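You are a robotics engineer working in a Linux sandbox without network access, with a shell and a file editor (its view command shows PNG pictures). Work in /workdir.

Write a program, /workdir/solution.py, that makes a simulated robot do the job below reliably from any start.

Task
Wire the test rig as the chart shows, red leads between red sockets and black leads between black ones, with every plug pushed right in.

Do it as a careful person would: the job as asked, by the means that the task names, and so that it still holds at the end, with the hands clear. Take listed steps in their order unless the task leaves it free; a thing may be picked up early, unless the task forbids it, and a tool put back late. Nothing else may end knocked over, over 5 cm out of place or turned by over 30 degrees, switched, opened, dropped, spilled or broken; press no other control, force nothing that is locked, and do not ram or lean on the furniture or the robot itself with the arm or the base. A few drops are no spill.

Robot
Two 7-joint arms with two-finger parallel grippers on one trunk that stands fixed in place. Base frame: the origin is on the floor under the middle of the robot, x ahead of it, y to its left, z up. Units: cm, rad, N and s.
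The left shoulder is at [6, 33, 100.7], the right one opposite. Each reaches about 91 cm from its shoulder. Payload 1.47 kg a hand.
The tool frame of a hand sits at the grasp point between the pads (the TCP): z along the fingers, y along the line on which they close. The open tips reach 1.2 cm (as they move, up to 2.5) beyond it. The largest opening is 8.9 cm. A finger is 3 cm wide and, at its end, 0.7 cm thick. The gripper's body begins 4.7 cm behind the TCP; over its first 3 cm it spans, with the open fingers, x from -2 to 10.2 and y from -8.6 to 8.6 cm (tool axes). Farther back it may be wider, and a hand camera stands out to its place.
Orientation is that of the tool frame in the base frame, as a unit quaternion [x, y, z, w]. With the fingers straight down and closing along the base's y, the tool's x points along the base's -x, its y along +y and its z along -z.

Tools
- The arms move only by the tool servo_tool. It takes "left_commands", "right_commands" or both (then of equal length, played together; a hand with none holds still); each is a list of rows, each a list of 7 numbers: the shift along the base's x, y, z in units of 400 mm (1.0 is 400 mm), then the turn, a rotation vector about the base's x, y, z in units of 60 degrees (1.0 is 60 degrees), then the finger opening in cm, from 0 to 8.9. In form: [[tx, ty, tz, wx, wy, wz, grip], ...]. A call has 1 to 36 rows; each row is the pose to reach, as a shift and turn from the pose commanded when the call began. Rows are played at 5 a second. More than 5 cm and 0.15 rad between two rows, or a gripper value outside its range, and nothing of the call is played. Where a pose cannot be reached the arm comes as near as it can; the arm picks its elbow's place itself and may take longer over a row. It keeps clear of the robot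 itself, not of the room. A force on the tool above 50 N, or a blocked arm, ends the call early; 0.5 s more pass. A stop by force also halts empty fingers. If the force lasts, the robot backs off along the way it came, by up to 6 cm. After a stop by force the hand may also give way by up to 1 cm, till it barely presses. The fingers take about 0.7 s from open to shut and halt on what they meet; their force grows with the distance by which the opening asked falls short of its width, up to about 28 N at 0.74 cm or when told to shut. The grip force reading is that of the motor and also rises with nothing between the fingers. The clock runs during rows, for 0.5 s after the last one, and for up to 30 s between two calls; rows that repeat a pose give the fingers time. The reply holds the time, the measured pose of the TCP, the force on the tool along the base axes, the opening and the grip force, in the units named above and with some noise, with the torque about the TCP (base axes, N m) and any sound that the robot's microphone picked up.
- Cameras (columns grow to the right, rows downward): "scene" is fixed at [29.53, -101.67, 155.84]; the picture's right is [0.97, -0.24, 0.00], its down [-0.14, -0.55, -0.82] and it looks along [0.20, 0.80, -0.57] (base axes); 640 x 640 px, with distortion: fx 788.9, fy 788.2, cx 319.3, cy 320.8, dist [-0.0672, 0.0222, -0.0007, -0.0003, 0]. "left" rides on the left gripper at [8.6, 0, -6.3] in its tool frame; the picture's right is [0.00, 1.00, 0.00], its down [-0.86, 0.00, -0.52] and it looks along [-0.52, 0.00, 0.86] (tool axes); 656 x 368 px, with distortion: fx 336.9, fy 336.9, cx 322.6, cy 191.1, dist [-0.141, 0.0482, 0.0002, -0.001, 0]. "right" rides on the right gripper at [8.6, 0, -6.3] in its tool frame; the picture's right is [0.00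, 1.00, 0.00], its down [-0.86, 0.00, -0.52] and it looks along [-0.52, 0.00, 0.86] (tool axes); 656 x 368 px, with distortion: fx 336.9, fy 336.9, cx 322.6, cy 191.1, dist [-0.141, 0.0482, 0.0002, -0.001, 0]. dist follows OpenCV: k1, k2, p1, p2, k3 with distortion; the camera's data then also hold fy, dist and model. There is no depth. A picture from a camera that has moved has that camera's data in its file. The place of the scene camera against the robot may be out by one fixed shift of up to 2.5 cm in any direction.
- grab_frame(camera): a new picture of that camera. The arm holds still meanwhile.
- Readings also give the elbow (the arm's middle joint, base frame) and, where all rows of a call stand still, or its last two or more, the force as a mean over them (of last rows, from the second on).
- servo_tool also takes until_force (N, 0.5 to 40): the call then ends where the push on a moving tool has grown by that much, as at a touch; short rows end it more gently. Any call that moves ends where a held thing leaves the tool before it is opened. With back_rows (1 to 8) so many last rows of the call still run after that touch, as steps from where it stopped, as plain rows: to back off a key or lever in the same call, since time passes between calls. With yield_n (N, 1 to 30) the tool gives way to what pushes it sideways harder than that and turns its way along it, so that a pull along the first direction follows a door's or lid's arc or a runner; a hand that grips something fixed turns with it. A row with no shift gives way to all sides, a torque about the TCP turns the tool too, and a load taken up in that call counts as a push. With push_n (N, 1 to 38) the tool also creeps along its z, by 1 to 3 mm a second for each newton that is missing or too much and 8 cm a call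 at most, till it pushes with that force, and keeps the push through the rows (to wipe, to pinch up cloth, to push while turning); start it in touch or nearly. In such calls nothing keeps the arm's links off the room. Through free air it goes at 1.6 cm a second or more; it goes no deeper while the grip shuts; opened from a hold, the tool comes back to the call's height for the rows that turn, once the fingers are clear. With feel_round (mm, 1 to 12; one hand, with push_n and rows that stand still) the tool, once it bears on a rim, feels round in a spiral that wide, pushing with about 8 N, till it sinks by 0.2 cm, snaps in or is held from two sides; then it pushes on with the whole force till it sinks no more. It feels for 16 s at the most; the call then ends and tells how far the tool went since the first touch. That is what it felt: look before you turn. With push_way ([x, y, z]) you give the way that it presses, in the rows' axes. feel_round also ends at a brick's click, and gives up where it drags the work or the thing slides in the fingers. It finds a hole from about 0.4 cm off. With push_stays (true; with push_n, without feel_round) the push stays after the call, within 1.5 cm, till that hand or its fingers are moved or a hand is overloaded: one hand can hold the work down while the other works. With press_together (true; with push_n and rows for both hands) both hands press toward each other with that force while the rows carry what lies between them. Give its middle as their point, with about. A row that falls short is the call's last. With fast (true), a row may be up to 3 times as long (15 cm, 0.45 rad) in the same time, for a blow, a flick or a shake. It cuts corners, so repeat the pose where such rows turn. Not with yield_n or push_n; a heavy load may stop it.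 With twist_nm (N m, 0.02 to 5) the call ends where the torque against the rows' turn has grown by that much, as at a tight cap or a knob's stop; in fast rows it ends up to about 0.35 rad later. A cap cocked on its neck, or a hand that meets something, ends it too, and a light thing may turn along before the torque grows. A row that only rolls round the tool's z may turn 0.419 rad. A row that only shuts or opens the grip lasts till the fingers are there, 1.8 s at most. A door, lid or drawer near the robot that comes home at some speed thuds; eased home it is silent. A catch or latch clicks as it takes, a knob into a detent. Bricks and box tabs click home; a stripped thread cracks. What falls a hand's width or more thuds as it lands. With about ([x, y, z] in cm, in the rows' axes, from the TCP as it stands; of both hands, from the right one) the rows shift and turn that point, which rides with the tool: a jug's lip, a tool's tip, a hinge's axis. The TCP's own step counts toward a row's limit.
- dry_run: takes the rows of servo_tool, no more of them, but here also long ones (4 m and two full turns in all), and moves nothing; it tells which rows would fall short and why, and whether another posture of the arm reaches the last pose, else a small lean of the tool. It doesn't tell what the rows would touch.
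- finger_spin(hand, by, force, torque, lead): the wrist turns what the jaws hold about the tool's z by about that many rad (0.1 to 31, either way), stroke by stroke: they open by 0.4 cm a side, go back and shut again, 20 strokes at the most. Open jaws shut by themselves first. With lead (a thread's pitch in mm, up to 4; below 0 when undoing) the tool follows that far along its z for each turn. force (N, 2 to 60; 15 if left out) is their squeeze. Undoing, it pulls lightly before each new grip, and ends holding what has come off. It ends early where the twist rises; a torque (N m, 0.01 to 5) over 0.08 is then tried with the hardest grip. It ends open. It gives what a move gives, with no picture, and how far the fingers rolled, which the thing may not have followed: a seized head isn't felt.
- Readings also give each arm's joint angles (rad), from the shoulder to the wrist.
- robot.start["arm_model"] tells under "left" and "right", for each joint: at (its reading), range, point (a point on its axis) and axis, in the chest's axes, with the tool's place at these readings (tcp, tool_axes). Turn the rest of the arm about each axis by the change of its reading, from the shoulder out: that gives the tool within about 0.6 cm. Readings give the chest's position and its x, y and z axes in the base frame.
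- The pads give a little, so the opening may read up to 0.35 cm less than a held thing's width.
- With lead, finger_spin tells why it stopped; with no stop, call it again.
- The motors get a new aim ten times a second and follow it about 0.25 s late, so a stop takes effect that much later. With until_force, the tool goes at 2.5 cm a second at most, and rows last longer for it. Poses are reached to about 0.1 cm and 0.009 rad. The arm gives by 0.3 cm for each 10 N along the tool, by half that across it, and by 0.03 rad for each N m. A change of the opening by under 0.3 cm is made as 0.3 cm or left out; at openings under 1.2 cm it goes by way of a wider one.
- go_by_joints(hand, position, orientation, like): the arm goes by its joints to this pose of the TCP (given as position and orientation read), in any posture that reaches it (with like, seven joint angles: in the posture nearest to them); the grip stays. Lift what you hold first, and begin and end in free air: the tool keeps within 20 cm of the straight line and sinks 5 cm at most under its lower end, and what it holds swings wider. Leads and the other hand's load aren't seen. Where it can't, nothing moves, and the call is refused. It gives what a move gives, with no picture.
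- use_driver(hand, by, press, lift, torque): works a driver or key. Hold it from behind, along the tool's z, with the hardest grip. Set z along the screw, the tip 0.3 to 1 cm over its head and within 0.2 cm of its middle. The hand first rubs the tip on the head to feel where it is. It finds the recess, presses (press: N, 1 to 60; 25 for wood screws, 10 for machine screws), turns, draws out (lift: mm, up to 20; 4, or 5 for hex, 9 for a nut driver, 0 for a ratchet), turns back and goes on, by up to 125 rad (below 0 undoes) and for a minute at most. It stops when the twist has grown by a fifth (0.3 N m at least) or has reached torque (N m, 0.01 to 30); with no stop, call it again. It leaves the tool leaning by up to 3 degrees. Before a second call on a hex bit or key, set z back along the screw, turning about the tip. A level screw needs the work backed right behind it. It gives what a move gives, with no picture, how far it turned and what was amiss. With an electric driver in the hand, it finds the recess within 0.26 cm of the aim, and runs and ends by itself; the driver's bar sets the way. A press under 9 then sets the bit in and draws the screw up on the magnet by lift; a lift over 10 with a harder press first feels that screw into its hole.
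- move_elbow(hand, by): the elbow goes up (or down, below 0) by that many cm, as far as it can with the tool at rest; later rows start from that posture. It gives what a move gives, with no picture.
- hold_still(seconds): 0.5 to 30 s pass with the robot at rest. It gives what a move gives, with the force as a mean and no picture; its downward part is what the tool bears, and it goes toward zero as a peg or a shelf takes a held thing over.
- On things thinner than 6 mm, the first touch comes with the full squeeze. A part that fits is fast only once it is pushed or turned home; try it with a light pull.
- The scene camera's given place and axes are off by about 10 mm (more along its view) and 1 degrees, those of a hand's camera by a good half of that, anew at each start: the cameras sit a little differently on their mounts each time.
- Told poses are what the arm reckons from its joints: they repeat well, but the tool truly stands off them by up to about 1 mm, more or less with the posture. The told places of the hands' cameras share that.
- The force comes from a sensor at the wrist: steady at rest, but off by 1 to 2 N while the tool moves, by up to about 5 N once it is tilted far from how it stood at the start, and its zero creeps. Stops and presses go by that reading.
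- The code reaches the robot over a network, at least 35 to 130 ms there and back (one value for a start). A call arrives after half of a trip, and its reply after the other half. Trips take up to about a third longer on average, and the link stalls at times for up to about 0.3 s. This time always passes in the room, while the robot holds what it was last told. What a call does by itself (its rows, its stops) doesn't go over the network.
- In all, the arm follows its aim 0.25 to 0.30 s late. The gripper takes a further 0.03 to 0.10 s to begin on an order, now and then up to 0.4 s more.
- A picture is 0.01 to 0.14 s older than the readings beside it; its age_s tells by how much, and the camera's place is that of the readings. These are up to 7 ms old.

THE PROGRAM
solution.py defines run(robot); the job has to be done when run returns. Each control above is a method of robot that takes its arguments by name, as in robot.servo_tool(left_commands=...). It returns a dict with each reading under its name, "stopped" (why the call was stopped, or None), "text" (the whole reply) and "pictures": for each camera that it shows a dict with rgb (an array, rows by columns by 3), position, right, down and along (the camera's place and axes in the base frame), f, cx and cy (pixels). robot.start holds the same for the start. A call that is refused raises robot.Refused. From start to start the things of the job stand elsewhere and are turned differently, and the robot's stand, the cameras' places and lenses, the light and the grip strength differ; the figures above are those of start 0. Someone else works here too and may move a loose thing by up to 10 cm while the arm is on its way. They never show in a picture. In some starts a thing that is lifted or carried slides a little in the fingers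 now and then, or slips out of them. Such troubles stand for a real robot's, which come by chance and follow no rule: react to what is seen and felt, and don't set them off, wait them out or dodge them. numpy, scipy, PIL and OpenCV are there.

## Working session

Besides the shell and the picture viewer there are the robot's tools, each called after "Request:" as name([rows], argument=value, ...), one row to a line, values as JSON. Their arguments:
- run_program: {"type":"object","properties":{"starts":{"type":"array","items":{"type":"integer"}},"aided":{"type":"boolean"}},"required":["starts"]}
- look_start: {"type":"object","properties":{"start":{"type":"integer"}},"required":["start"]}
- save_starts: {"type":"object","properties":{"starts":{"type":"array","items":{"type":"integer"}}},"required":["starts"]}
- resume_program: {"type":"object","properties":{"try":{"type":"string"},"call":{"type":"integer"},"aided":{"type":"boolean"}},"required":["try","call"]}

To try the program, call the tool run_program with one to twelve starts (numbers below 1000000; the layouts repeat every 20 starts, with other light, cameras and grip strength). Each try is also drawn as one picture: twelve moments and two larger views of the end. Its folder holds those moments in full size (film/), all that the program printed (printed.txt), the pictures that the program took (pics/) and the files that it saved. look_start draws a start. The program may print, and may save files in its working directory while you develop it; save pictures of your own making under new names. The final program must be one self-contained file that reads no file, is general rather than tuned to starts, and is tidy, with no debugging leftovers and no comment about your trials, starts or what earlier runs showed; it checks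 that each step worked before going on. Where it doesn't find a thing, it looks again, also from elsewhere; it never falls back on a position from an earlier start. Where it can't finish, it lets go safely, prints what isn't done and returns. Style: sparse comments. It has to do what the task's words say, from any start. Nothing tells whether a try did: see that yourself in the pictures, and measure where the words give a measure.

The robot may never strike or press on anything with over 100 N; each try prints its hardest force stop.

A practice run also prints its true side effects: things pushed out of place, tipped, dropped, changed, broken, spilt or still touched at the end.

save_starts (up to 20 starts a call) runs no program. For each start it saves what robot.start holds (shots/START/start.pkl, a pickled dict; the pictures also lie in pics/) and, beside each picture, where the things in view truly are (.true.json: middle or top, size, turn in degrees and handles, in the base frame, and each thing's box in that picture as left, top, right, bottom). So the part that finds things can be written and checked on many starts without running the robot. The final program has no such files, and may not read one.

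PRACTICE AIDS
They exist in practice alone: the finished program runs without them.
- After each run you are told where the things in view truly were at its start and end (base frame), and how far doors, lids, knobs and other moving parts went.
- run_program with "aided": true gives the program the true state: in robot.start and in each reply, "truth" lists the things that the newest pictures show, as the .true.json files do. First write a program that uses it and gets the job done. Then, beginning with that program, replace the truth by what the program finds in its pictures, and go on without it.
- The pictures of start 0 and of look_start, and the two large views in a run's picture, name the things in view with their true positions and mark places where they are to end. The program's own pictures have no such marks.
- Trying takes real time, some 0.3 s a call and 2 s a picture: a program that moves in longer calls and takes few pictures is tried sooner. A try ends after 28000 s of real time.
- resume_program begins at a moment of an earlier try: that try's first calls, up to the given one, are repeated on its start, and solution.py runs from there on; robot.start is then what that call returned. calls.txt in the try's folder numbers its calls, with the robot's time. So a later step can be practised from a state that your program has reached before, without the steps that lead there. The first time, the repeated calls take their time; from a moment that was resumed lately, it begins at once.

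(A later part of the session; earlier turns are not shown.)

Request:
run_program(starts=[100,101,103,104,106,107,108,109,110,111,112,113], aided=true)

```text
start 100: the program ran to its end; ended at 1362 s after 589 calls; force stops 0; side effects: none; picture: runs/016_start100/film.png
truly, at the start (base frame, cm): red test lead middle [47.8, 17.0, 74.3]; red banana plug middle [46.3, 27.7, 74.6], turned -156.0 degrees; red banana plug middle [50.0, 29.6, 74.6], turned 24.0 degrees; black test lead middle [63.4, 18.3, 74.3]; black banana plug middle [56.2, 28.8, 74.6], turned -157.0 degrees; black banana plug middle [60.0, 30.4, 74.6], turned 30.0 degrees; red test lead middle [55.7, 2.3, 74.4]; red banana plug middle [61.0, 14.7, 74.6], turned -32.0 degrees; red banana plug middle [65.8, 9.2, 74.9], turned -29.0 degrees; black test lead middle [54.8, -0.9, 74.5]; black banana plug middle [39.8, -3.1, 74.6], turned -81.0 degrees; black banana plug middle [49.9, 12.4, 74.6], turned 38.0 degrees; red test lead middle [46.6, -31.9, 74.3]; red banana plug middle [45.2, -19.3, 74.6], turned 139.0 degrees; red banana plug middle [49.4, -19.6, 74.6], turned 175.0 degrees; black test lead middle [56.2, -31.5, 74.3]
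truly, at the end (base frame, cm): red test lead middle [68.7, 21.2, 81.9]; red banana plug middle [68.5, 31.1, 81.3], turned 69.0 degrees; red banana plug middle [70.5, 17.2, 80.9], turned 45.0 degrees; black test lead middle [67.2, 20.2, 80.7]; black banana plug middle [68.8, 27.8, 81.3], turned 58.0 degrees; black banana plug middle [70.7, 13.8, 80.8], turned 34.0 degrees; red test lead middle [66.4, -5.3, 82.1]; red banana plug middle [71.0, 8.2, 80.8], turned 122.0 degrees; red banana plug middle [65.7, -15.7, 82.8], turned 20.0 degrees; black test lead middle [67.0, -7.4, 82.7]; black banana plug middle [71.1, 4.8, 80.8], turned 172.0 degrees; black banana plug middle [65.8, -19.1, 82.8], turned -108.0 degrees; red test lead middle [68.8, -16.2, 84.9]; red banana plug middle [71.4, -0.8, 80.8], turned 71.0 degrees; red banana plug middle [66.1, -29.2, 82.8], turned -56.0 degrees; black test lead middle [67.7, -20.7, 84.1]
snaps 12 troubles 6

start 101: the program ran to its end; ended at 1396 s after 596 calls; force stops 0; side effects: none; picture: runs/016_start101/film.png
truly, at the start (base frame, cm): red test lead middle [38.6, 41.1, 74.3]; red banana plug middle [34.1, 52.9, 74.6], turned -174.0 degrees; red banana plug middle [38.3, 53.7, 74.6], turned -170.0 degrees; black test lead middle [42.6, 27.1, 74.3]; black banana plug middle [43.0, 39.8, 74.7], turned -85.0 degrees; black banana plug middle [47.4, 38.8, 74.6], turned 167.0 degrees; red test lead middle [45.7, -0.6, 74.3]; red banana plug middle [45.4, 10.9, 74.6], turned 174.0 degrees; red banana plug middle [49.6, 10.5, 74.6], turned 173.0 degrees; black test lead middle [30.2, 4.4, 73.8]; black banana plug middle [35.2, 16.1, 74.6], turned -34.0 degrees; black banana plug middle [38.6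, 13.7, 74.6], turned -34.0 degrees; red test lead middle [36.6, -24.4, 74.3]; red banana plug middle [34.6, -11.9, 74.6], turned 142.0 degrees; red banana plug middle [38.8, -12.0, 74.6], turned 178.0 degrees; black test lead middle [46.5, -20.9, 74.3]
truly, at the end (base frame, cm): red test lead middle [55.4, 32.2, 80.9]; red banana plug middle [56.1, 27.2, 80.8], turned -28.0 degrees; black test lead middle [55.6, 28.9, 80.6]; black banana plug middle [59.4, 37.6, 81.3], turned 155.0 degrees; black banana plug middle [56.2, 23.8, 80.8], turned -62.0 degrees; red test lead middle [55.2, 3.2, 82.7]; red banana plug middle [56.4, 18.2, 80.8], turned 20.0 degrees; red banana plug middle [57.5, -5.5, 83.1], turned -33.0 degrees; black test lead middle [55.0, 0.6, 83.4]; black banana plug middle [56.5, 14.8, 80.8], turned 64.0 degrees; black banana plug middle [57.3, -8.9, 82.9], turned 28.0 degrees; red test lead middle [56.9, -6.5, 84.5]; red banana plug middle [56.7, 9.2, 80.8], turned 50.0 degrees; red banana plug middle [56.4, -19.0, 82.8], turned -23.0 degrees; black test lead middle [54.8, -10.2, 83.3]; black banana plug middle [56.8, 5.8, 80.8], turned 45.0 degrees
snaps 12 troubles 4

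start 103: the program ran to its end; ended at 1713 s after 744 calls; force stops 0; side effects: none; picture: runs/016_start103/film.png
truly, at the start (base frame, cm): red test lead middle [45.4, 32.0, 74.4]; red banana plug middle [40.1, 43.7, 74.6], turned 16.0 degrees; red banana plug middle [44.6, 44.4, 74.7], turned -1.0 degrees; black test lead middle [48.0, 36.1, 74.3]; black banana plug middle [49.0, 48.7, 74.6], turned 166.0 degrees; black banana plug middle [53.0, 47.6, 74.6], turned 167.0 degrees; red test lead middle [48.2, 5.8, 74.3]; red banana plug middle [48.1, 18.4, 74.6], turned 130.0 degrees; red banana plug middle [52.2, 17.8, 74.6], turned 169.0 degrees; black test lead middle [36.5, 1.5, 74.1]; black banana plug middle [41.6, 13.1, 74.6], turned -34.0 degrees; black banana plug middle [45.1, 10.8, 74.6], turned -34.0 degrees; red test lead middle [42.6, -32.0, 74.3]; red banana plug middle [39.6, -19.8, 74.6], turned 133.0 degrees; red banana plug middle [43.7, -19.5, 74.6], turned -177.0 degrees; black test lead middle [47.5, -22.7, 74.3]
truly, at the end (base frame, cm): red test lead middle [60.8, 26.3, 82.3]; red banana plug middle [63.4, 36.0, 81.3], turned 111.0 degrees; red banana plug middle [59.4, 22.9, 80.8], turned 55.0 degrees; black test lead middle [61.4, 22.7, 83.3]; black banana plug middle [63.9, 32.7, 81.3], turned 90.0 degrees; black banana plug middle [59.8, 19.5, 81.1], turned 22.0 degrees; red test lead middle [59.4, 1.0, 82.5]; red banana plug middle [61.4, -9.1, 82.8], turned 28.0 degrees; red banana plug middle [60.4, 14.0, 80.8], turned -25.0 degrees; black test lead middle [59.3, -3.7, 84.1]; black banana plug middle [60.8, 10.6, 80.8], turned 86.0 degrees; black banana plug middle [61.0, -12.4, 82.8], turned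 24.0 degrees; red test lead middle [58.9, -10.6, 83.2]; red banana plug middle [60.1, -22.5, 82.8], turned -59.0 degrees; red banana plug middle [61.4, 5.0, 80.8], turned -90.0 degrees; black test lead middle [59.1, -13.0, 85.3]
snaps 12 troubles 7

start 104: the program ran to its end; ended at 1225 s after 535 calls; force stops 0; side effects: none; picture: runs/016_start104/film.png
truly, at the start (base frame, cm): red test lead middle [43.7, 20.5, 74.3]; red banana plug middle [42.4, 33.1, 74.6], turned 139.0 degrees; red banana plug middle [46.6, 32.8, 74.6], turned 175.0 degrees; black test lead middle [53.5, 29.5, 74.3]; black banana plug middle [47.8, 40.8, 74.6], turned -165.0 degrees; black banana plug middle [51.8, 42.1, 74.6], turned -164.0 degrees; red test lead middle [59.4, -11.6, 74.3]; red banana plug middle [56.9, -1.9, 74.6], turned -143.0 degrees; red banana plug middle [60.2, 0.7, 74.6], turned -144.0 degrees; black test lead middle [54.0, -5.2, 74.3]; black banana plug middle [51.1, 6.7, 74.6], turned -168.0 degrees; black banana plug middle [55.2, 7.6, 74.6], turned -168.0 degrees; red test lead middle [44.9, -27.4, 74.3]; red banana plug middle [42.7, -15.0, 74.6], turned 144.0 degrees; red banana plug middle [46.9, -15.0, 74.6], turned 179.0 degrees; black test lead middle [57.9, -33.2, 74.3]
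truly, at the end (base frame, cm): red test lead middle [65.5, 19.2, 81.9]; red banana plug middle [64.1, 29.8, 81.3], turned 110.0 degrees; red banana plug middle [67.7, 16.5, 80.8], turned 26.0 degrees; black test lead middle [65.7, 20.5, 81.2]; black banana plug middle [64.2, 26.4, 81.3], turned -69.0 degrees; black banana plug middle [67.8, 13.1, 81.1], turned 23.0 degrees; red test lead middle [65.1, -5.8, 83.0]; red banana plug middle [68.1, 7.5, 80.8], turned -8.0 degrees; red banana plug middle [67.3, -15.6, 82.8], turned -33.0 degrees; black test lead middle [65.4, -9.5, 82.3]; black banana plug middle [68.2, 4.1, 80.8], turned 114.0 degrees; black banana plug middle [67.3, -18.9, 82.8], turned -34.0 degrees; red test lead middle [66.3, -16.5, 84.5]; red banana plug middle [68.5, -1.5, 80.8], turned 56.0 degrees; red banana plug middle [67.4, -29.0, 82.8], turned -58.0 degrees; black test lead middle [69.1, -20.2, 87.2]
snaps 12 troubles 1

start 106: the program ran to its end; ended at 1736 s after 750 calls; force stops 0; side effects: none; picture: runs/016_start106/film.png
truly, at the start (base frame, cm): red test lead middle [46.8, 16.7, 74.3]; red banana plug middle [44.9, 28.7, 74.6], turned -174.0 degrees; red banana plug middle [49.1, 29.2, 74.6], turned -173.0 degrees; black test lead middle [52.2, 26.8, 74.3]; black banana plug middle [51.4, 39.6, 74.6], turned 170.0 degrees; black banana plug middle [55.5, 38.9, 74.6], turned 170.0 degrees; red test lead middle [54.9, -11.0, 74.3]; red banana plug middle [54.5, 0.0, 74.6], turned 178.0 degrees; red banana plug middle [58.7, -0.1, 74.6], turned 177.0 degrees; black test lead middle [48.1, 1.4, 74.3]; black banana plug middle [51.1, 13.7, 74.6], turned 157.0 degrees; black banana plug middle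 [54.9, 12.0, 74.6], turned 156.0 degrees; red test lead middle [47.6, -32.8, 74.3]; red banana plug middle [44.6, -20.6, 74.6], turned 178.0 degrees; red banana plug middle [48.7, -20.2, 74.6], turned -177.0 degrees; black test lead middle [57.9, -30.0, 74.3]
truly, at the end (base frame, cm): red test lead middle [64.8, 20.2, 81.3]; red banana plug middle [67.2, 16.3, 80.9], turned 31.0 degrees; red banana plug middle [64.4, 30.0, 81.3], turned -81.0 degrees; black test lead middle [66.4, 20.4, 81.2]; black banana plug middle [64.1, 26.6, 81.3], turned 28.0 degrees; black banana plug middle [67.1, 12.9, 80.8], turned 33.0 degrees; red test lead middle [63.7, -8.0, 84.0]; red banana plug middle [66.8, 7.3, 80.8], turned 21.0 degrees; red banana plug middle [64.6, -15.7, 82.8], turned -40.0 degrees; black test lead middle [63.0, -9.1, 82.4]; black banana plug middle [66.7, 3.9, 80.8], turned 52.0 degrees; black banana plug middle [64.6, -19.1, 82.8], turned -39.0 degrees; red test lead middle [63.1, -16.4, 84.2]; red banana plug middle [66.4, -1.7, 80.8], turned 48.0 degrees; red banana plug middle [64.3, -29.2, 82.8], turned -39.0 degrees; black test lead middle [62.4, -19.9, 86.5]
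snaps 12 troubles 12

start 107: the program ran to its end; ended at 1563 s after 632 calls; force stops 0; side effects: none; picture: runs/016_start107/film.png
truly, at the start (base frame, cm): red test lead middle [31.5, 26.2, 74.3]; red banana plug middle [25.5, 37.3, 74.6], turned 152.0 degrees; red banana plug middle [29.4, 38.7, 74.6], turned -162.0 degrees; black test lead middle [37.9, 25.2, 74.3]; black banana plug middle [34.0, 37.0, 74.6], turned 52.0 degrees; black banana plug middle [38.0, 38.0, 74.6], turned -168.0 degrees; red test lead middle [35.6, -0.3, 74.3]; red banana plug middle [34.2, 12.2, 74.6], turned 122.0 degrees; red banana plug middle [38.4, 12.0, 74.6], turned 175.0 degrees; black test lead middle [22.6, -9.8, 74.3]; black banana plug middle [24.8, 2.7, 74.6], turned -20.0 degrees; black banana plug middle [28.7, 1.3, 74.6], turned -19.0 degrees; red test lead middle [29.8, -31.7, 74.3]; red banana plug middle [25.9, -19.9, 74.6], turned 79.0 degrees; red banana plug middle [30.0, -18.9, 74.6], turned 151.0 degrees; black test lead middle [36.4, -32.6, 74.3]
truly, at the end (base frame, cm): red test lead middle [45.8, 26.3, 81.7]; red banana plug middle [48.1, 29.6, 81.6], turned 99.0 degrees; red banana plug middle [44.2, 16.8, 80.8], turned -20.0 degrees; black test lead middle [43.6, 17.5, 81.3]; black banana plug middle [48.5, 26.3, 81.3], turned 89.0 degrees; black banana plug middle [44.2, 13.4, 80.8], turned -20.0 degrees; red test lead middle [44.0, -5.9, 84.1]; red banana plug middle [47.5, -14.6, 82.8], turned -5.0 degrees; red banana plug middle [44.3, 7.8, 80.8], turned 171.0 degrees; black test lead middle [44.6, -9.7, 82.2]; black banana plug middle [44.3, 4.4, 80.8], turned 56.0 degrees; black banana plug middle [46.9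, -17.9, 82.8], turned -18.0 degrees; red test lead middle [43.8, -16.3, 83.0]; red banana plug middle [44.3, -1.2, 80.8], turned 54.0 degrees; red banana plug middle [45.1, -27.9, 82.8], turned -51.0 degrees; black test lead middle [43.1, -18.1, 82.5]
snaps 12 troubles 4

start 108: the program ran to its end; ended at 1665 s after 677 calls; force stops 1, the hardest at 50 N; side effects: none; picture: runs/016_start108/film.png
truly, at the start (base frame, cm): red test lead middle [31.9, 39.7, 74.4]; red banana plug middle [28.0, 51.6, 74.6], turned -177.0 degrees; red banana plug middle [32.1, 52.5, 74.6], turned -170.0 degrees; black test lead middle [33.8, 34.3, 74.3]; black banana plug middle [37.5, 46.4, 74.7], turned -124.0 degrees; black banana plug middle [41.2, 44.6, 74.6], turned 154.0 degrees; red test lead middle [43.3, -4.8, 74.3]; red banana plug middle [38.8, 7.0, 74.6], turned 13.0 degrees; red banana plug middle [42.9, 7.8, 74.6], turned -170.0 degrees; black test lead middle [30.3, 2.1, 74.3]; black banana plug middle [29.8, 14.8, 74.6], turned 171.0 degrees; black banana plug middle [34.0, 14.3, 74.6], turned 172.0 degrees; red test lead middle [32.9, -28.4, 74.3]; red banana plug middle [31.4, -15.8, 74.6], turned 140.0 degrees; red banana plug middle [35.6, -16.1, 74.6], turned 176.0 degrees; black test lead middle [41.7, -20.1, 74.3]
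truly, at the end (base frame, cm): red test lead middle [47.5, 31.3, 79.4]; red banana plug middle [53.5, 40.6, 81.3], turned 16.0 degrees; red banana plug middle [51.1, 27.9, 80.8], turned -62.0 degrees; black test lead middle [50.7, 33.3, 81.4]; black banana plug middle [53.8, 37.2, 81.5], turned 43.0 degrees; black banana plug middle [51.1, 24.5, 80.8], turned 34.0 degrees; red test lead middle [49.0, 4.7, 83.5]; red banana plug middle [50.9, 18.9, 80.8], turned 79.0 degrees; red banana plug middle [53.0, -5.2, 82.8], turned -51.0 degrees; black test lead middle [50.0, 0.9, 82.1]; black banana plug middle [50.9, 15.5, 80.8], turned 80.0 degrees; black banana plug middle [52.3, -8.5, 82.8], turned -22.0 degrees; red test lead middle [49.9, -5.6, 83.7]; red banana plug middle [50.8, 9.9, 80.8], turned 63.0 degrees; red banana plug middle [50.2, -18.4, 82.8], turned -3.0 degrees; black test lead middle [48.1, -9.0, 84.5]
snaps 12 troubles 4

start 109: the program ran to its end; ended at 2841 s after 1024 calls; force stops 0; side effects: none; picture: runs/016_start109/film.png
truly, at the start (base frame, cm): red test lead middle [30.3, 17.0, 74.6]; red banana plug middle [25.6, 29.2, 74.6], turned -163.0 degrees; red banana plug middle [29.5, 29.1, 74.6], turned -164.0 degrees; black test lead middle [36.0, 16.5, 74.4]; black banana plug middle [37.1, 28.9, 74.6], turned 171.0 degrees; black banana plug middle [40.2, 28.5, 74.6], turned 167.0 degrees; red test lead middle [34.6, -10.5, 74.3]; red banana plug middle [32.7, 2.0, 74.6], turned 69.0 degrees; red banana plug middle [36.9, 1.9, 74.6], turned 177.0 degrees; black test lead middle [22.9, -4.5, 74.3]; black banana plug middle [25.0, 8.0, 74.6], turned -19.0 degrees; black banana plug middle [29.0, 6.6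, 74.6], turned 162.0 degrees; red test lead middle [22.1, -33.6, 74.2]; red banana plug middle [24.6, -21.2, 74.6], turned -22.0 degrees; red banana plug middle [28.5, -22.8, 74.6], turned -22.0 degrees; black test lead middle [35.2, -27.5, 74.3]
truly, at the end (base frame, cm): red test lead middle [45.7, 19.6, 82.9]; red banana plug middle [48.1, 31.4, 81.3], turned 64.0 degrees; red banana plug middle [43.5, 17.9, 80.8], turned 7.0 degrees; black test lead middle [44.3, 17.7, 82.7]; black banana plug middle [43.5, 14.5, 80.8], turned -97.0 degrees; black banana plug middle [47.6, 28.1, 81.3], turned -140.0 degrees; red test lead middle [43.8, -3.8, 84.9]; red banana plug middle [46.3, -13.8, 82.8], turned 26.0 degrees; red banana plug middle [43.4, 8.9, 80.8], turned 68.0 degrees; black test lead middle [44.2, -8.0, 83.0]; black banana plug middle [46.4, -17.2, 82.8], turned 1.0 degrees; black banana plug middle [43.3, 5.4, 80.8], turned -117.0 degrees; red test lead middle [43.9, -15.7, 83.7]; red banana plug middle [43.2, -0.1, 80.8], turned 52.0 degrees; red banana plug middle [46.5, -27.3, 82.8], turned 8.0 degrees; black test lead middle [41.1, -18.0, 80.7]
snaps 12 troubles 10 Not done: the black lead from HIGH to TWEETER.

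start 110: the program ran to its end; ended at 1348 s after 569 calls; force stops 0; side effects: none; picture: runs/016_start110/film.png
truly, at the start (base frame, cm): red test lead middle [23.6, 21.5, 74.3]; red banana plug middle [24.9, 34.1, 74.6], turned -12.0 degrees; red banana plug middle [28.9, 32.9, 74.6], turned 163.0 degrees; black test lead middle [35.6, 19.6, 74.3]; black banana plug middle [34.1, 31.6, 74.6], turned 177.0 degrees; black banana plug middle [38.3, 31.4, 74.6], turned 177.0 degrees; red test lead middle [39.0, -1.5, 74.3]; red banana plug middle [34.7, 10.4, 74.6], turned 11.0 degrees; red banana plug middle [38.9, 11.1, 74.6], turned -171.0 degrees; black test lead middle [31.0, -0.2, 74.3]; black banana plug middle [24.7, 10.8, 74.6], turned -161.0 degrees; black banana plug middle [28.6, 12.2, 74.6], turned -160.0 degrees; red test lead middle [27.2, -33.8, 74.4]; red banana plug middle [24.6, -21.3, 74.6], turned 5.0 degrees; red banana plug middle [27.9, -21.4, 74.6], turned -1.0 degrees; black test lead middle [31.3, -30.0, 74.3]
truly, at the end (base frame, cm): red test lead middle [44.5, 19.2, 81.6]; red banana plug middle [45.5, 29.7, 81.3], turned 63.0 degrees; red banana plug middle [46.2, 17.2, 80.8], turned 14.0 degrees; black test lead middle [43.8, 16.6, 80.7]; black banana plug middle [46.2, 13.8, 80.8], turned -13.0 degrees; black banana plug middle [45.3, 26.3, 81.3], turned -126.0 degrees; red test lead middle [45.8, -5.5, 83.2]; red banana plug middle [49.2, -14.7, 82.8], turned -38.0 degrees; red banana plug middle [46.2, 8.2, 80.8], turned -159.0 degrees; black test lead middle [46.6, -9.3, 82.8]; black banana plug middle [46.2, 4.8, 80.8], turned 58.0 degrees; black banana plug middle [49.0, -18.1, 82.8],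 turned -40.0 degrees; red test lead middle [46.1, -16.3, 82.7]; red banana plug middle [46.2, -0.8, 80.8], turned 51.0 degrees; red banana plug middle [48.4, -28.2, 82.8], turned -33.0 degrees; black test lead middle [46.4, -17.7, 84.3]
snaps 12 troubles 2

start 111: the program ran to its end; ended at 1228 s after 548 calls; force stops 0; side effects: none; picture: runs/016_start111/film.png
truly, at the start (base frame, cm): red test lead middle [38.6, 40.1, 74.3]; red banana plug middle [34.0, 51.9, 74.6], turned 155.0 degrees; red banana plug middle [38.1, 52.7, 74.6], turned -169.0 degrees; black test lead middle [47.0, 37.0, 74.3]; black banana plug middle [44.1, 49.3, 74.6], turned -178.0 degrees; black banana plug middle [48.3, 49.6, 74.6], turned -177.0 degrees; red test lead middle [44.7, 10.1, 74.3]; red banana plug middle [42.1, 22.5, 74.6], turned 104.0 degrees; red banana plug middle [46.3, 22.7, 74.6], turned -180.0 degrees; black test lead middle [39.2, 1.8, 74.3]; black banana plug middle [35.4, 13.9, 74.6], turned -175.0 degrees; black banana plug middle [39.5, 14.5, 74.6], turned -173.0 degrees; red test lead middle [46.0, -29.2, 74.3]; red banana plug middle [41.1, -17.5, 74.7], turned -65.0 degrees; red banana plug middle [45.2, -16.6, 74.7], turned 177.0 degrees; black test lead middle [40.6, -18.9, 74.3]
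truly, at the end (base frame, cm): red test lead middle [57.4, 30.3, 80.6]; red banana plug middle [60.1, 26.4, 80.8], turned -36.0 degrees; red banana plug middle [57.0, 39.9, 81.3], turned -94.0 degrees; black test lead middle [62.9, 30.2, 81.4]; black banana plug middle [60.1, 23.0, 80.8], turned 15.0 degrees; black banana plug middle [57.3, 36.5, 81.3], turned -157.0 degrees; red test lead middle [60.2, 5.6, 83.7]; red banana plug middle [59.9, 17.4, 80.8], turned 90.0 degrees; red banana plug middle [58.5, -5.8, 82.8], turned -8.0 degrees; black test lead middle [56.7, 0.0, 82.3]; black banana plug middle [59.9, 14.0, 80.8], turned 89.0 degrees; black banana plug middle [58.1, -9.2, 82.8], turned 25.0 degrees; red test lead middle [58.5, -6.7, 84.9]; red banana plug middle [59.7, 8.4, 80.8], turned 46.0 degrees; red banana plug middle [56.7, -19.2, 82.8], turned -45.0 degrees; black test lead middle [56.1, -10.3, 84.5]
snaps 12 troubles 3

start 112: the program ran to its end; ended at 2418 s after 870 calls; force stops 0; side effects: none; picture: runs/016_start112/film.png
truly, at the start (base frame, cm): red test lead middle [29.4, 24.3, 74.3]; red banana plug middle [29.7, 37.1, 74.6], turned -7.0 degrees; red banana plug middle [33.5, 36.0, 74.6], turned 167.0 degrees; black test lead middle [35.1, 26.6, 74.4]; black banana plug middle [39.2, 38.0, 74.6], turned 154.0 degrees; black banana plug middle [41.6, 37.6, 74.6], turned 154.0 degrees; red test lead middle [38.8, -1.6, 74.3]; red banana plug middle [38.0, 11.0, 74.6], turned 140.0 degrees; red banana plug middle [42.2, 10.6, 74.6], turned 173.0 degrees; black test lead middle [30.4, 1.8, 74.3]; black banana plug middle [28.8, 14.4, 74.6], turned 176.0 degrees; black banana plug middle [33.1, 14.2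, 74.6], turned 176.0 degrees; red test lead middle [33.3, -33.7, 74.3]; red banana plug middle [29.4, -21.7, 74.6], turned 14.0 degrees; red banana plug middle [33.6, -21.1, 74.6], turned 6.0 degrees; black test lead middle [40.6, -27.8, 74.3]
truly, at the end (base frame, cm): red test lead middle [49.6, 19.5, 82.7]; red banana plug middle [52.8, 30.0, 81.3], turned 34.0 degrees; red banana plug middle [48.6, 18.2, 80.8], turned 31.0 degrees; black test lead middle [48.2, 22.5, 81.0]; black banana plug middle [52.8, 26.6, 81.3], turned 38.0 degrees; black banana plug middle [48.4, 14.8, 80.8], turned -17.0 degrees; red test lead middle [46.1, -3.8, 83.7]; red banana plug middle [51.7, -13.7, 82.8], turned -63.0 degrees; red banana plug middle [48.2, 9.2, 80.8], turned 59.0 degrees; black test lead middle [47.2, -8.9, 82.0]; black banana plug middle [48.1, 5.8, 80.8], turned 41.0 degrees; black banana plug middle [51.7, -17.1, 82.8], turned -16.0 degrees; red test lead middle [48.3, -14.6, 84.1]; red banana plug middle [47.8, 0.2, 80.8], turned 46.0 degrees; red banana plug middle [51.7, -27.2, 82.8], turned -54.0 degrees; black test lead middle [46.6, -17.7, 82.6]
snaps 12 troubles 12

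start 113: the program ran to its end; ended at 2020 s after 701 calls; force stops 0; side effects: none; picture: runs/016_start113/film.png
truly, at the start (base frame, cm): red test lead middle [23.9, 27.3, 74.3]; red banana plug middle [24.8, 39.9, 74.6], turned 130.0 degrees; red banana plug middle [28.8, 38.9, 74.6], turned 165.0 degrees; black test lead middle [31.1, 18.0, 74.3]; black banana plug middle [31.4, 30.7, 74.6], turned 167.0 degrees; black banana plug middle [35.5, 29.9, 74.6], turned 168.0 degrees; red test lead middle [39.1, -0.7, 74.3]; red banana plug middle [33.6, 10.7, 74.6], turned 158.0 degrees; red banana plug middle [37.6, 11.9, 74.6], turned -165.0 degrees; black test lead middle [23.0, -12.6, 74.3]; black banana plug middle [23.8, 0.0, 74.6], turned -10.0 degrees; black banana plug middle [27.9, -0.9, 74.6], turned 166.0 degrees; red test lead middle [25.1, -35.4, 74.4]; red banana plug middle [23.9, -22.8, 74.6], turned -5.0 degrees; red banana plug middle [27.8, -23.3, 74.6], turned -2.0 degrees; black test lead middle [30.9, -31.6, 74.4]
truly, at the end (base frame, cm): red test lead middle [43.3, 25.0, 81.9]; red banana plug middle [43.8, 31.1, 81.3], turned 98.0 degrees; red banana plug middle [47.9, 18.5, 80.8], turned -8.0 degrees; black test lead middle [30.3, -3.0, 74.4]; black banana plug middle [32.4, 7.9, 74.6], turned 155.0 degrees; black banana plug middle [30.3, 10.2, 74.7], turned -70.0 degrees; red test lead middle [46.3, -4.3, 84.1]; red banana plug middle [47.5, 9.5, 80.8], turned 54.0 degrees; red banana plug middle [44.9, -14.5, 83.2], turned -33.0 degrees; black test lead middle [43.3, -7.8, 81.5]; black banana plug middle [47.4, 6.1, 80.8], turned 46.0 degrees; black banana plug middle [44.8, -17.9, 82.8], turned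 0.0 degrees; red test lead middle [44.1, -15.1, 84.5]; red banana plug middle [47.1, 0.4, 80.8], turned 88.0 degrees; red banana plug middle [44.7, -28.0, 82.8], turned -4.0 degrees; black test lead middle [43.5, -18.3, 86.3]
snaps 10 troubles 14 Not done: the black lead from OUT to IN.
```

```bash
cd /workdir && cat > dev/seg.sh <<'E'
#!/bin/sh
# dev/seg.sh run 'PLAN WOOFER r' from-pattern nlines : the log after the last such plan, from a pattern on
awk -v a="$2" -v b="$3" -v n="$4" 'index($0,a)==1{s=NR} {L[NR]=$0} END{for(i=s;i<=NR;i++) if (index(L[i],b)==1){for(j=i;j<i+n;j++) print L[j]; exit}}' runs/$1/log.txt | sed 's/ real[0-9]*//; s/ q\[[^]]*\]//; s/, .about.: \[[^]]*\]//; s/until_force/uf/'
E
chmod +x dev/seg.sh; for x in "101 WOOFER r" "103 IN b" "104 IN b" "107 OUT r" "108 OUT b" "113 WOOFER r"; do set -- $x; echo "== $x"; dev/seg.sh 016_start$1 "PLAN $2 $3" HELD 13 | cut -c1-230 | grep -v ' look '; done
```

```text
== 101 WOOFER r
HELD [ 0.18 -0.04  0.05] [-0.96 -0.    0.29] 0.11 [0.96 0.87 0.67] [0.58 0.25 0.  ] 0.27
  #219 servo right n2 {'uf': 5.0} t552.3 p[56.07, -4.97, 88.9] F[0.2, -0.5, 0.6] w1.23   
HELD [-0.03 -0.04 -0.06] [-0.96 -0.    0.3 ] 0.01 [0.71 0.81 0.42] [-0.08  0.08  0.  ] 0.95
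  #221 servo right n19 {'uf': 4} t556.4 p[55.6, -4.9, 85.51] F[0.5, -0.6, 1.7] w1.23  stopped in row 13 (right hand): the force on the tool changed by as much as was asked; the commanded pose now  
FIRST [-0.02 -0.03 -0.38]
  #222 servo right n8 {'push_n': 25, 'feel_round': 4} t559.5 p[55.49, -4.86, 84.56] F[-0.4, -0.8, 4.4] w1.23  stopped in row 8 (right hand): it sank and bears again, or is held from two sides; the commanded pose is now t 
PUSHED 1.33 False
  #223 servo right n1  t561.0 p[55.48, -4.87, 84.55] F[0.3, -0.4, 0.7] w1.92   
  #224 servo right n1  t561.8 p[55.51, -4.83, 84.76] F[0.0, -0.5, 0.5] w1.92   
  #225 servo right n1  t562.9 p[55.56, -4.87, 84.76] F[0.1, -1.0, 0.5] w1.23   
  #226 servo right n8 {'push_n': 25, 'feel_round': 4} t570.6 p[55.54, -4.83, 84.39] F[-0.1, -0.8, 1.1] w1.2  stopped in row 8 (right hand): it sank and bears again, or is held from two sides; the commanded pose is now t ['heard: s
PUSHED 1.90 True
== 103 IN b
HELD [ 0.21 -0.12  0.21] [-0.96  0.    0.3 ] 0.02 [0.83 0.63 0.56] [ 0.05 -0.02  0.  ] 0.86
  #646 servo left n1 {'uf': 5.0} t1501.2 p[57.97, 18.33, 86.93] F[0.1, 0.6, -0.4] w1.24   
HELD [0.02 0.   0.05] [-0.96  0.    0.29] 0.01 [0.84 0.61 0.56] [ 0.02 -0.02  0.  ] 0.95
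  #648 servo left n19 {'uf': 4} t1505.5 p[57.72, 18.2, 83.4] F[0.1, 0.4, 1.2] w1.24  stopped in row 13 (left hand): the force on the tool changed by as much as was asked; the commanded pose now l 
FIRST [ 0.06  0.   -0.47]
  #649 servo left n8 {'push_n': 25, 'feel_round': 4} t1509.0 p[57.72, 18.24, 82.13] F[0.6, -0.3, 2.8] w1.24  stopped in row 8 (left hand): it sank and bears again, or is held from two sides; the commanded pose is now th ['heard: s
PUSHED 1.74 True
  #650 servo left n1  t1509.9 p[57.72, 18.26, 82.02] F[0.4, 0.3, -0.1] w1.92   
  #651 servo left n2 {'uf': 4} t1511.6 p[55.55, 16.94, 82.3] F[0.3, 0.6, -0.4] w1.92   
  #652 servo left n7 {'uf': 4} t1513.7 p[53.31, 15.65, 85.31] F[0.1, 0.4, -0.1] w1.92   
  #653 servo left n9 {'uf': 4} t1519.2 p[50.71, 14.13, 97.23] F[0.0, 0.5, -0.2] w1.92   
  #654 servo left n1  t1520.6 p[50.72, 14.15, 97.23] F[-0.1, 0.6, -0.2] w8.87   
== 104 IN b
HELD [-0.04 -0.04  0.04] [-0.99 -0.    0.14] 0.04 [0.68 0.64 0.76] [ 0.58 -0.32  0.  ] 0.6
  #456 servo left n19 {'uf': 4} t1068.4 p[66.13, 11.81, 83.54] F[0.1, 0.8, 1.1] w1.28  stopped in row 12 (left hand): the force on the tool changed by as much as was asked; the commanded pose now l 
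FIRST [-0.03  0.06 -0.23]
  #457 servo left n8 {'push_n': 25, 'feel_round': 4} t1072.0 p[66.21, 11.93, 82.19] F[-0.3, 0.5, 1.8] w1.28  stopped in row 8 (left hand): it sank and bears again, or is held from two sides; the commanded pose is now th 
PUSHED 1.58 False
  #458 servo left n1  t1073.0 p[66.21, 11.93, 82.18] F[-0.3, -0.6, 0.3] w1.84   
  #459 servo left n1  t1073.8 p[66.19, 11.92, 82.52] F[0.0, -0.3, 0.3] w1.84   
  #460 servo left n1  t1074.9 p[66.19, 11.93, 82.53] F[-0.5, -0.1, 0.4] w1.28   
  #461 servo left n8 {'push_n': 25, 'feel_round': 4} t1086.7 p[66.23, 11.94, 82.43] F[0.1, -0.8, 1.1] w1.28  stopped in row 8 (left hand): it sank and bears again, or is held from two sides; the commanded pose is now th 
PUSHED 1.74 False
  #462 servo left n1  t1087.7 p[66.24, 11.94, 82.32] F[-0.4, -1.1, 0.4] w1.84   
  #463 servo left n1  t1088.4 p[66.24, 11.94, 82.78] F[-0.7, -0.5, 0.4] w1.84   
  #464 servo left n1  t1089.8 p[66.24, 11.94, 82.78] F[-0.4, -0.5, 0.6] w1.28   
== 107 OUT r
HELD [0.08 0.02 0.11] [-0.98 -0.    0.18] 0.0 [0.71 0.76 0.45] [0.08 0.03 0.  ] 0.97
  #486 servo right n19 {'uf': 4} t1172.7 p[46.29, 28.5, 83.78] F[1.0, 1.7, 0.4] w1.26  stopped in row 14 (right hand): the force on the tool changed by as much as was asked; the commanded pose now  
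FIRST [ 0.06  0.01 -0.44]
  #487 servo right n8 {'push_n': 25, 'feel_round': 4} t1176.2 p[46.24, 28.47, 82.71] F[0.1, 0.5, 1.1] w1.26  stopped in row 8 (right hand): it sank and bears again, or is held from two sides; the commanded pose is now t 
PUSHED 1.51 False
  #488 servo right n1  t1177.2 p[46.24, 28.47, 82.7] F[0.0, 1.4, -0.3] w1.92   
  #489 servo right n1  t1178.0 p[46.25, 28.46, 83.08] F[0.3, 1.8, -0.2] w1.92   
  #490 servo right n1  t1179.1 p[46.24, 28.47, 83.1] F[0.0, 1.7, 0.0] w1.26   
  #491 servo right n8 {'push_n': 25, 'feel_round': 4} t1192.2 p[46.22, 28.49, 82.96] F[-0.9, 0.8, 0.7] w1.18  stopped in row 8 (right hand): it sank and bears again, or is held from two sides; the commanded pose is now t 
PUSHED 1.66 False
  #492 servo right n1  t1193.2 p[46.2, 28.48, 82.86] F[-0.4, 1.4, -0.2] w1.92   
  #493 servo right n1  t1194.0 p[46.23, 28.46, 83.28] F[0.0, 1.2, -0.3] w1.92   
  #494 servo right n1  t1195.0 p[46.23, 28.47, 83.29] F[-0.1, 1.3, -0.1] w1.18   
== 108 OUT b
HELD [0.05 0.02 0.08] [-0.96  0.    0.27] 0.01 [0.84 0.67 0.59] [0. 0. 0.] 1.0
  #644 servo left n19 {'uf': 4} t1587.0 p[51.7, 36.17, 84.07] F[-0.4, -1.8, 1.6] w1.27  stopped in row 12 (left hand): the force on the tool changed by as much as was asked; the commanded pose now l 
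FIRST [ 0.01  0.07 -0.31]
  #645 servo left n8 {'push_n': 25, 'feel_round': 4} t1591.4 p[51.81, 36.16, 82.71] F[0.2, -1.9, 1.5] w1.25  stopped in row 8 (left hand): it sank and bears again, or is held from two sides; the commanded pose is now th ['heard: s
PUSHED 1.67 True
  #646 servo left n1  t1592.4 p[51.89, 36.21, 82.83] F[0.5, -0.9, 3.9] w1.93   
  #647 servo left n2 {'uf': 4} t1594.2 p[49.6, 34.97, 82.96] F[0.3, -1.6, 0.3] w1.93   
  #648 servo left n4 {'uf': 4} t1595.8 p[48.44, 34.31, 84.55] F[-0.8, -1.4, 0.6] w1.93   
  #649 servo left n4 {'uf': 4} t1597.2 p[47.43, 33.74, 86.06] F[-0.7, -0.7, 0.6] w1.93   
  #650 servo left n9 {'uf': 4} t1602.8 p[44.72, 32.36, 98.07] F[-0.2, -0.7, 0.4] w1.93   
  #651 servo left n1  t1604.3 p[44.72, 32.39, 98.05] F[0.0, -0.3, 0.2] w8.88   
  #652 go_by left n0  t1606.8 p[32.32, 29.31, 101.5] F[-0.2, -0.2, 0.2] w8.88 dq 0.02  
== 113 WOOFER r
HELD [-0.03 -0.02 -0.02] [-0.99 -0.    0.17] 0.01 [0.91 0.82 0.68] [ 0.  -0.6  0. ] 0.48
  #110 servo right n19 {'uf': 4} t279.2 p[43.67, -13.09, 85.26] F[0.7, -0.1, 1.5] w1.28  stopped in row 14 (right hand): the force on the tool changed by as much as was asked; the commanded pose now  
FIRST [-0.    0.03 -0.67]
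  #111 servo right n8 {'push_n': 25, 'feel_round': 4} t282.6 p[43.66, -13.09, 84.28] F[0.7, -0.2, 2.9] w1.28  stopped in row 8 (right hand): it sank and bears again, or is held from two sides; the commanded pose is now t 
PUSHED 1.65 False
  #112 servo right n1  t283.5 p[43.64, -13.11, 84.22] F[0.6, -0.4, 0.7] w1.88   
  #113 servo right n1  t284.3 p[43.63, -13.07, 84.66] F[0.5, -0.3, 0.5] w1.88   
  #114 servo right n1  t285.3 p[43.63, -13.07, 84.66] F[0.7, -0.3, 0.6] w1.28   
  #115 servo right n8 {'push_n': 25, 'feel_round': 4} t302.5 p[43.63, -13.09, 84.47] F[-5.6, -2.4, 10.7] w1.28   
PUSHED 1.86 False
  #116 servo right n1  t304.3 p[43.6, -13.09, 84.52] F[0.5, -0.2, 0.5] w1.84   
  #117 servo right n1  t305.1 p[43.79, -13.01, 84.63] F[0.6, -0.2, 0.5] w1.84   
  #118 servo right n1  t306.0 p[43.68, -13.16, 84.64] F[-2.7, -2.5, 1.4] w1.28   
```

```bash
cd /workdir && python3 - <<'E'
import glob,re
n=0;ok=0;D=[]
for f in sorted(glob.glob('runs/016_start*/log.txt')):
    cur=None
    def flush():
        global n,ok
        if cur and cur['p']:
            n+=1
            if len(cur['p'])==1 and cur['p'][0][1]=='True': ok+=1; D.append(float(cur['p'][0][0]))
            else: print(f[14:17],cur['name'],'lean',cur['lean'],'cz',cur['cz'],'|',cur['held'],'|',' '.join(cur['seq']))
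    for l in open(f):
        if l.startswith('PLAN'):
            flush(); m=re.search(r'axis \[([^\]]*)\] centre \[([^\]]*)\]',l)
            cur=dict(name=l.split()[1][:4]+' '+l.split()[2][0]+(' L' if ' left ' in l else ' R'),p=[],seq=[],lean=m.group(1).split()[2],cz=m.group(2).split()[2],held='')
        if l.startswith('HELD'): v=re.findall(r'\[([^\]]*)\]',l); cur['held']=v[1].split()[2]+' hole '+l.split()[-1]
        if l.startswith('FIRST'): cur['seq'].append('F'+l.strip(' ]\n').split()[-1])
        if 'push_n' in l and l.startswith('  #'): cur['t']=re.search(r' w([\d.]+)',l).group(1); cur['why']=l.split('hand): ')[1][:7] if 'hand): ' in l else '-'
        if l.startswith('PUSHED'): cur['p'].append(l.split()[1:]); cur['seq'].append(l.split()[1]+l.split()[2][0]+'/w'+cur['t']+('' if cur['why']=='it sank' else '/'+cur['why']))
    flush()
import numpy as np
print(n,ok,np.percentile(D,[0,5,25,50,75,95,100]))
E
grep -h heard runs/016_start1*/log.txt | grep -o "\['heard.*" | sort | uniq -c
```

```text
101 WOOF r R lean 0.09 cz 2.37 | -0.06 hole 0.54 | F0.11 1.79F/w1.2 1.97F/w1.2 2.72F/w1.2 F-1. 1.64F/w1.2
101 WOOF r R lean 0.18 cz 2.08 | 0.3 hole 0.95 | F-0.38 1.33F/w1.23 1.90T/w1.2
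101 WOOF b L lean 0.09 cz 2.25 | 0.04 hole 1.1 | F-0.24 1.47F/w1.2 2.04T/w1.23
103 WOOF r L lean 0.18 cz 2.31 | 0.16 hole 0.6 | F0.27 1.48F/w1.24 1.57F/w1.21 2.33F/w1.21 F-0.32 0.70F/w1.21/- F-0.45 0.85F/w1.21/- 1.77F/w1.21/- 2.69F/w1.24/-
104 TWEE r R lean 0.18 cz 2.31 | 0.17 hole 1.23 | F-0.35 1.62F/w1.2 2.37T/w1.2
104 IN b L lean 0.18 cz 2.43 | 0.14 hole 0.6 | F-0.23 1.58F/w1.28 1.74F/w1.28 2.69T/w1.24
106 OUT r L lean 0.02 cz 2.34 | -0.07 hole 0.8 | F-0.49 1.42F/w1.27 1.60F/w1.27/- 2.77F/w0.0/the hel
107 OUT r R lean 0.18 cz 2.31 | 0.18 hole 0.97 | F-0.44 1.51F/w1.26 1.66F/w1.18 2.79T/w1.18
108 HIGH b R lean 0.18 cz 2.31 | 0.14 hole 0.44 | F-0.27 1.21F/w1.27 2.08T/w0.93
112 HIGH b R lean 0.18 cz 2.43 | 0.08 hole 0.54 | F-0.23 1.77F/w1.29 1.89F/w1.29 2.55F/w1.29 F-0.94 2.34F/w1.25 2.25F/w1.25 2.38F/w1.19 F-1.01 2.51F/w1.19 2.58F/w1.19 2.69F/w1.19/-
112 HIGH b L lean 0.09 cz 2.37 | -0.32 hole 0.37 | F-0.58 1.49F/w1.25 1.60F/w1.19 1.65F/w1.19/- F-0.21 0.45F/w1.19/- F0.89
112 HIGH b L lean 0.09 cz 2.25 | 0.06 hole 0.5 | F0.08 1.16F/w1.19 1.74T/w1.19
112 IN r R lean 0.28 cz 2.61 | 0.28 hole 0.96 | F-0.71 1.58F/w1.29 2.07T/w1.25
112 OUT r R lean 0.09 cz 2.37 | 0.07 hole 0.87 | F-0.73 1.59F/w1.19 2.12T/w1.19
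113 WOOF r R lean 0.18 cz 2.31 | 0.09 hole 0.11 | F-0.67 1.65F/w1.28 1.86F/w1.28/- 2.15F/w1.28 F-1.1 2.14F/w1.28 2.29F/w1.28 2.76F/w1.2 F-1.25 2.65T/w1.2
113 LOW b R lean 0.18 cz 2.43 | 0.17 hole 0.5 | F-0.15 0.21F/w1.2/- F-0.64 1.91T/w1.2
113 HIGH b R lean 0.09 cz 2.13 | 0.08 hole 0.39 | F-0.41 1.62F/w1.28 1.91T/w1.24
147 130 [1.4    1.57   1.76   1.82   1.9375 2.04   2.18  ]
    142 ['heard: snap']
      1 ['heard: thud']
```

```bash
cd /workdir && ls runs/016_start103 runs/016_start103/film; ls runs/016_start103/pics | tail -4; tail -3 runs/016_start103/calls.txt | cut -c1-300; dev/seg.sh 016_start104 "PLAN IN b" "FIRST" 24 | tail -13 | cut -c1-200;  dev/seg.sh 016_start107 "PLAN OUT r" "FIRST" 19 | tail -8 | cut -c1-200; dev/seg.sh 016_start101 "PLAN WOOFER r" "FIRST" 14 | tail -7 | cut -c1-200
```

```text
runs/016_start103:
calls.txt
film
film.png
log.txt
pics
printed.txt
seen01.jpg
seen01.pkl
seen02.jpg
seen02.pkl
seen03.jpg
seen03.pkl
seen04.jpg
seen04.pkl
seen05.jpg
seen05.pkl
seen06.jpg
seen06.pkl
seen07.jpg
seen07.pkl
seen08.jpg
seen08.pkl
seen09.jpg
seen09.pkl
seen10.jpg
seen10.pkl
seen11.jpg
seen11.pkl
seen12.jpg
seen12.pkl
seen13.jpg
seen13.pkl
seen14.jpg
seen14.pkl
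seen15.jpg
seen15.pkl
seen16.jpg
seen16.pkl
seen17.jpg
seen17.pkl
seen18.jpg
seen18.pkl
seen19.jpg
seen19.pkl
seen20.jpg
seen20.pkl
seen21.jpg
seen21.pkl
seen22.jpg
seen22.pkl
seen23.jpg
seen23.pkl
seen24.jpg
seen24.pkl
seen25.jpg
seen25.pkl
solution.py
state.pkl

runs/016_start103/film:
00_0s.png
01_65s.png
02_105s.png
03_169s.png
04_254s.png
05_361s.png
06_527s.png
07_762s.png
08_1047s.png
09_1224s.png
10_1458s.png
11_1713s.png
797_right.json
797_right.png
799_right.json
799_right.png
742 1697.0 s servo_tool
743 1697.0 s grab_frame
744 1712.8 s servo_tool
  #465 servo left n8 {'push_n': 32, 'feel_round': 4} t1097.5 p[66.32, 11.99, 81.88] F[-0.5, -0.9, 2.5] w1.24  stopped in row 8 (left hand): it sank and bears again, or is held from two sides; the comm
PUSHED 2.69 True
  #466 servo left n1  t1098.5 p[66.32, 12.02, 81.81] F[-1.2, 0.5, 3.2] w1.92   
  #467 servo left n2 {'uf': 4} t1100.1 p[64.24, 10.5, 82.08] F[-0.3, -0.6, 0.5] w1.92   
  #468 servo left n4 {'uf': 4} t1101.5 p[63.14, 9.55, 83.64] F[-0.2, -0.7, 0.3] w1.92   
  #469 servo left n4 {'uf': 4} t1102.9 p[62.04, 8.83, 85.11] F[-0.5, -0.6, 0.0] w1.92   
  #470 servo left n9 {'uf': 4} t1108.4 p[59.61, 7.01, 97.19] F[-0.5, -0.5, 0.0] w1.92   
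  #471 servo left n1  t1109.8 p[59.62, 7.01, 97.19] F[-0.6, -0.5, -0.1] w8.88   
  #472 servo left n4  t1111.3 p[48.02, 10.71, 100.75] F[0.3, 0.1, -0.2] w8.88   
  #473 look left 521_left.png
  #474 servo left n5  t1113.1 p[58.63, 11.79, 102.02] F[-0.4, -0.1, 0.1] w8.88   
  #475 look left 523_left.png
  #476 servo left n5  t1115.0 p[58.65, 28.62, 102.3] F[-0.5, 0.1, -0.2] w8.88   
  #495 servo right n8 {'push_n': 32, 'feel_round': 4} t1205.9 p[46.29, 28.44, 82.23] F[-0.9, 1.0, 0.5] w1.18  stopped in row 8 (right hand): it sank and bears again, or is held from two sides; the com
PUSHED 2.79 True
  #496 servo right n1  t1211.5 p[46.36, 28.42, 82.15] F[0.3, 0.5, 0.5] w1.89   
  #497 servo right n2 {'uf': 4} t1213.2 p[44.11, 27.12, 82.44] F[0.0, 1.6, -0.2] w1.92   
  #498 servo right n4 {'uf': 4} t1214.6 p[42.89, 26.32, 83.99] F[0.2, 2.0, -0.7] w1.92   
  #499 servo right n4 {'uf': 4} t1216.0 p[41.77, 25.66, 85.59] F[0.2, 1.0, -0.7] w1.92   
  #500 servo right n9 {'uf': 4} t1221.6 p[39.3, 23.93, 97.52] F[0.5, 0.7, -0.7] w1.92   
  #501 servo right n19  t1226.1 p[43.95, -40.95, 136.64] F[1.5, 1.9, -0.4] w1.92   
PUSHED 1.90 True
  #227 servo right n1  t571.6 p[55.54, -4.83, 84.38] F[0.2, -0.3, 0.6] w1.92   
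  #228 servo right n2 {'uf': 4} t573.3 p[53.08, -3.94, 84.61] F[0.2, -0.3, 0.6] w1.92   
  #229 servo right n7 {'uf': 4} t575.5 p[50.73, -3.15, 87.61] F[0.4, -0.3, 0.5] w1.92   
  #230 servo right n9 {'uf': 4} t581.0 p[47.92, -2.24, 99.64] F[0.1, -0.3, 0.7] w1.92   
  #231 servo right n1  t582.5 p[47.9, -2.24, 99.62] F[0.1, -0.5, 0.4] w8.88   
  #232 servo right n4  t584.1 p[35.31, -7.75, 100.74] F[0.2, -0.4, 0.7] w8.88   
```

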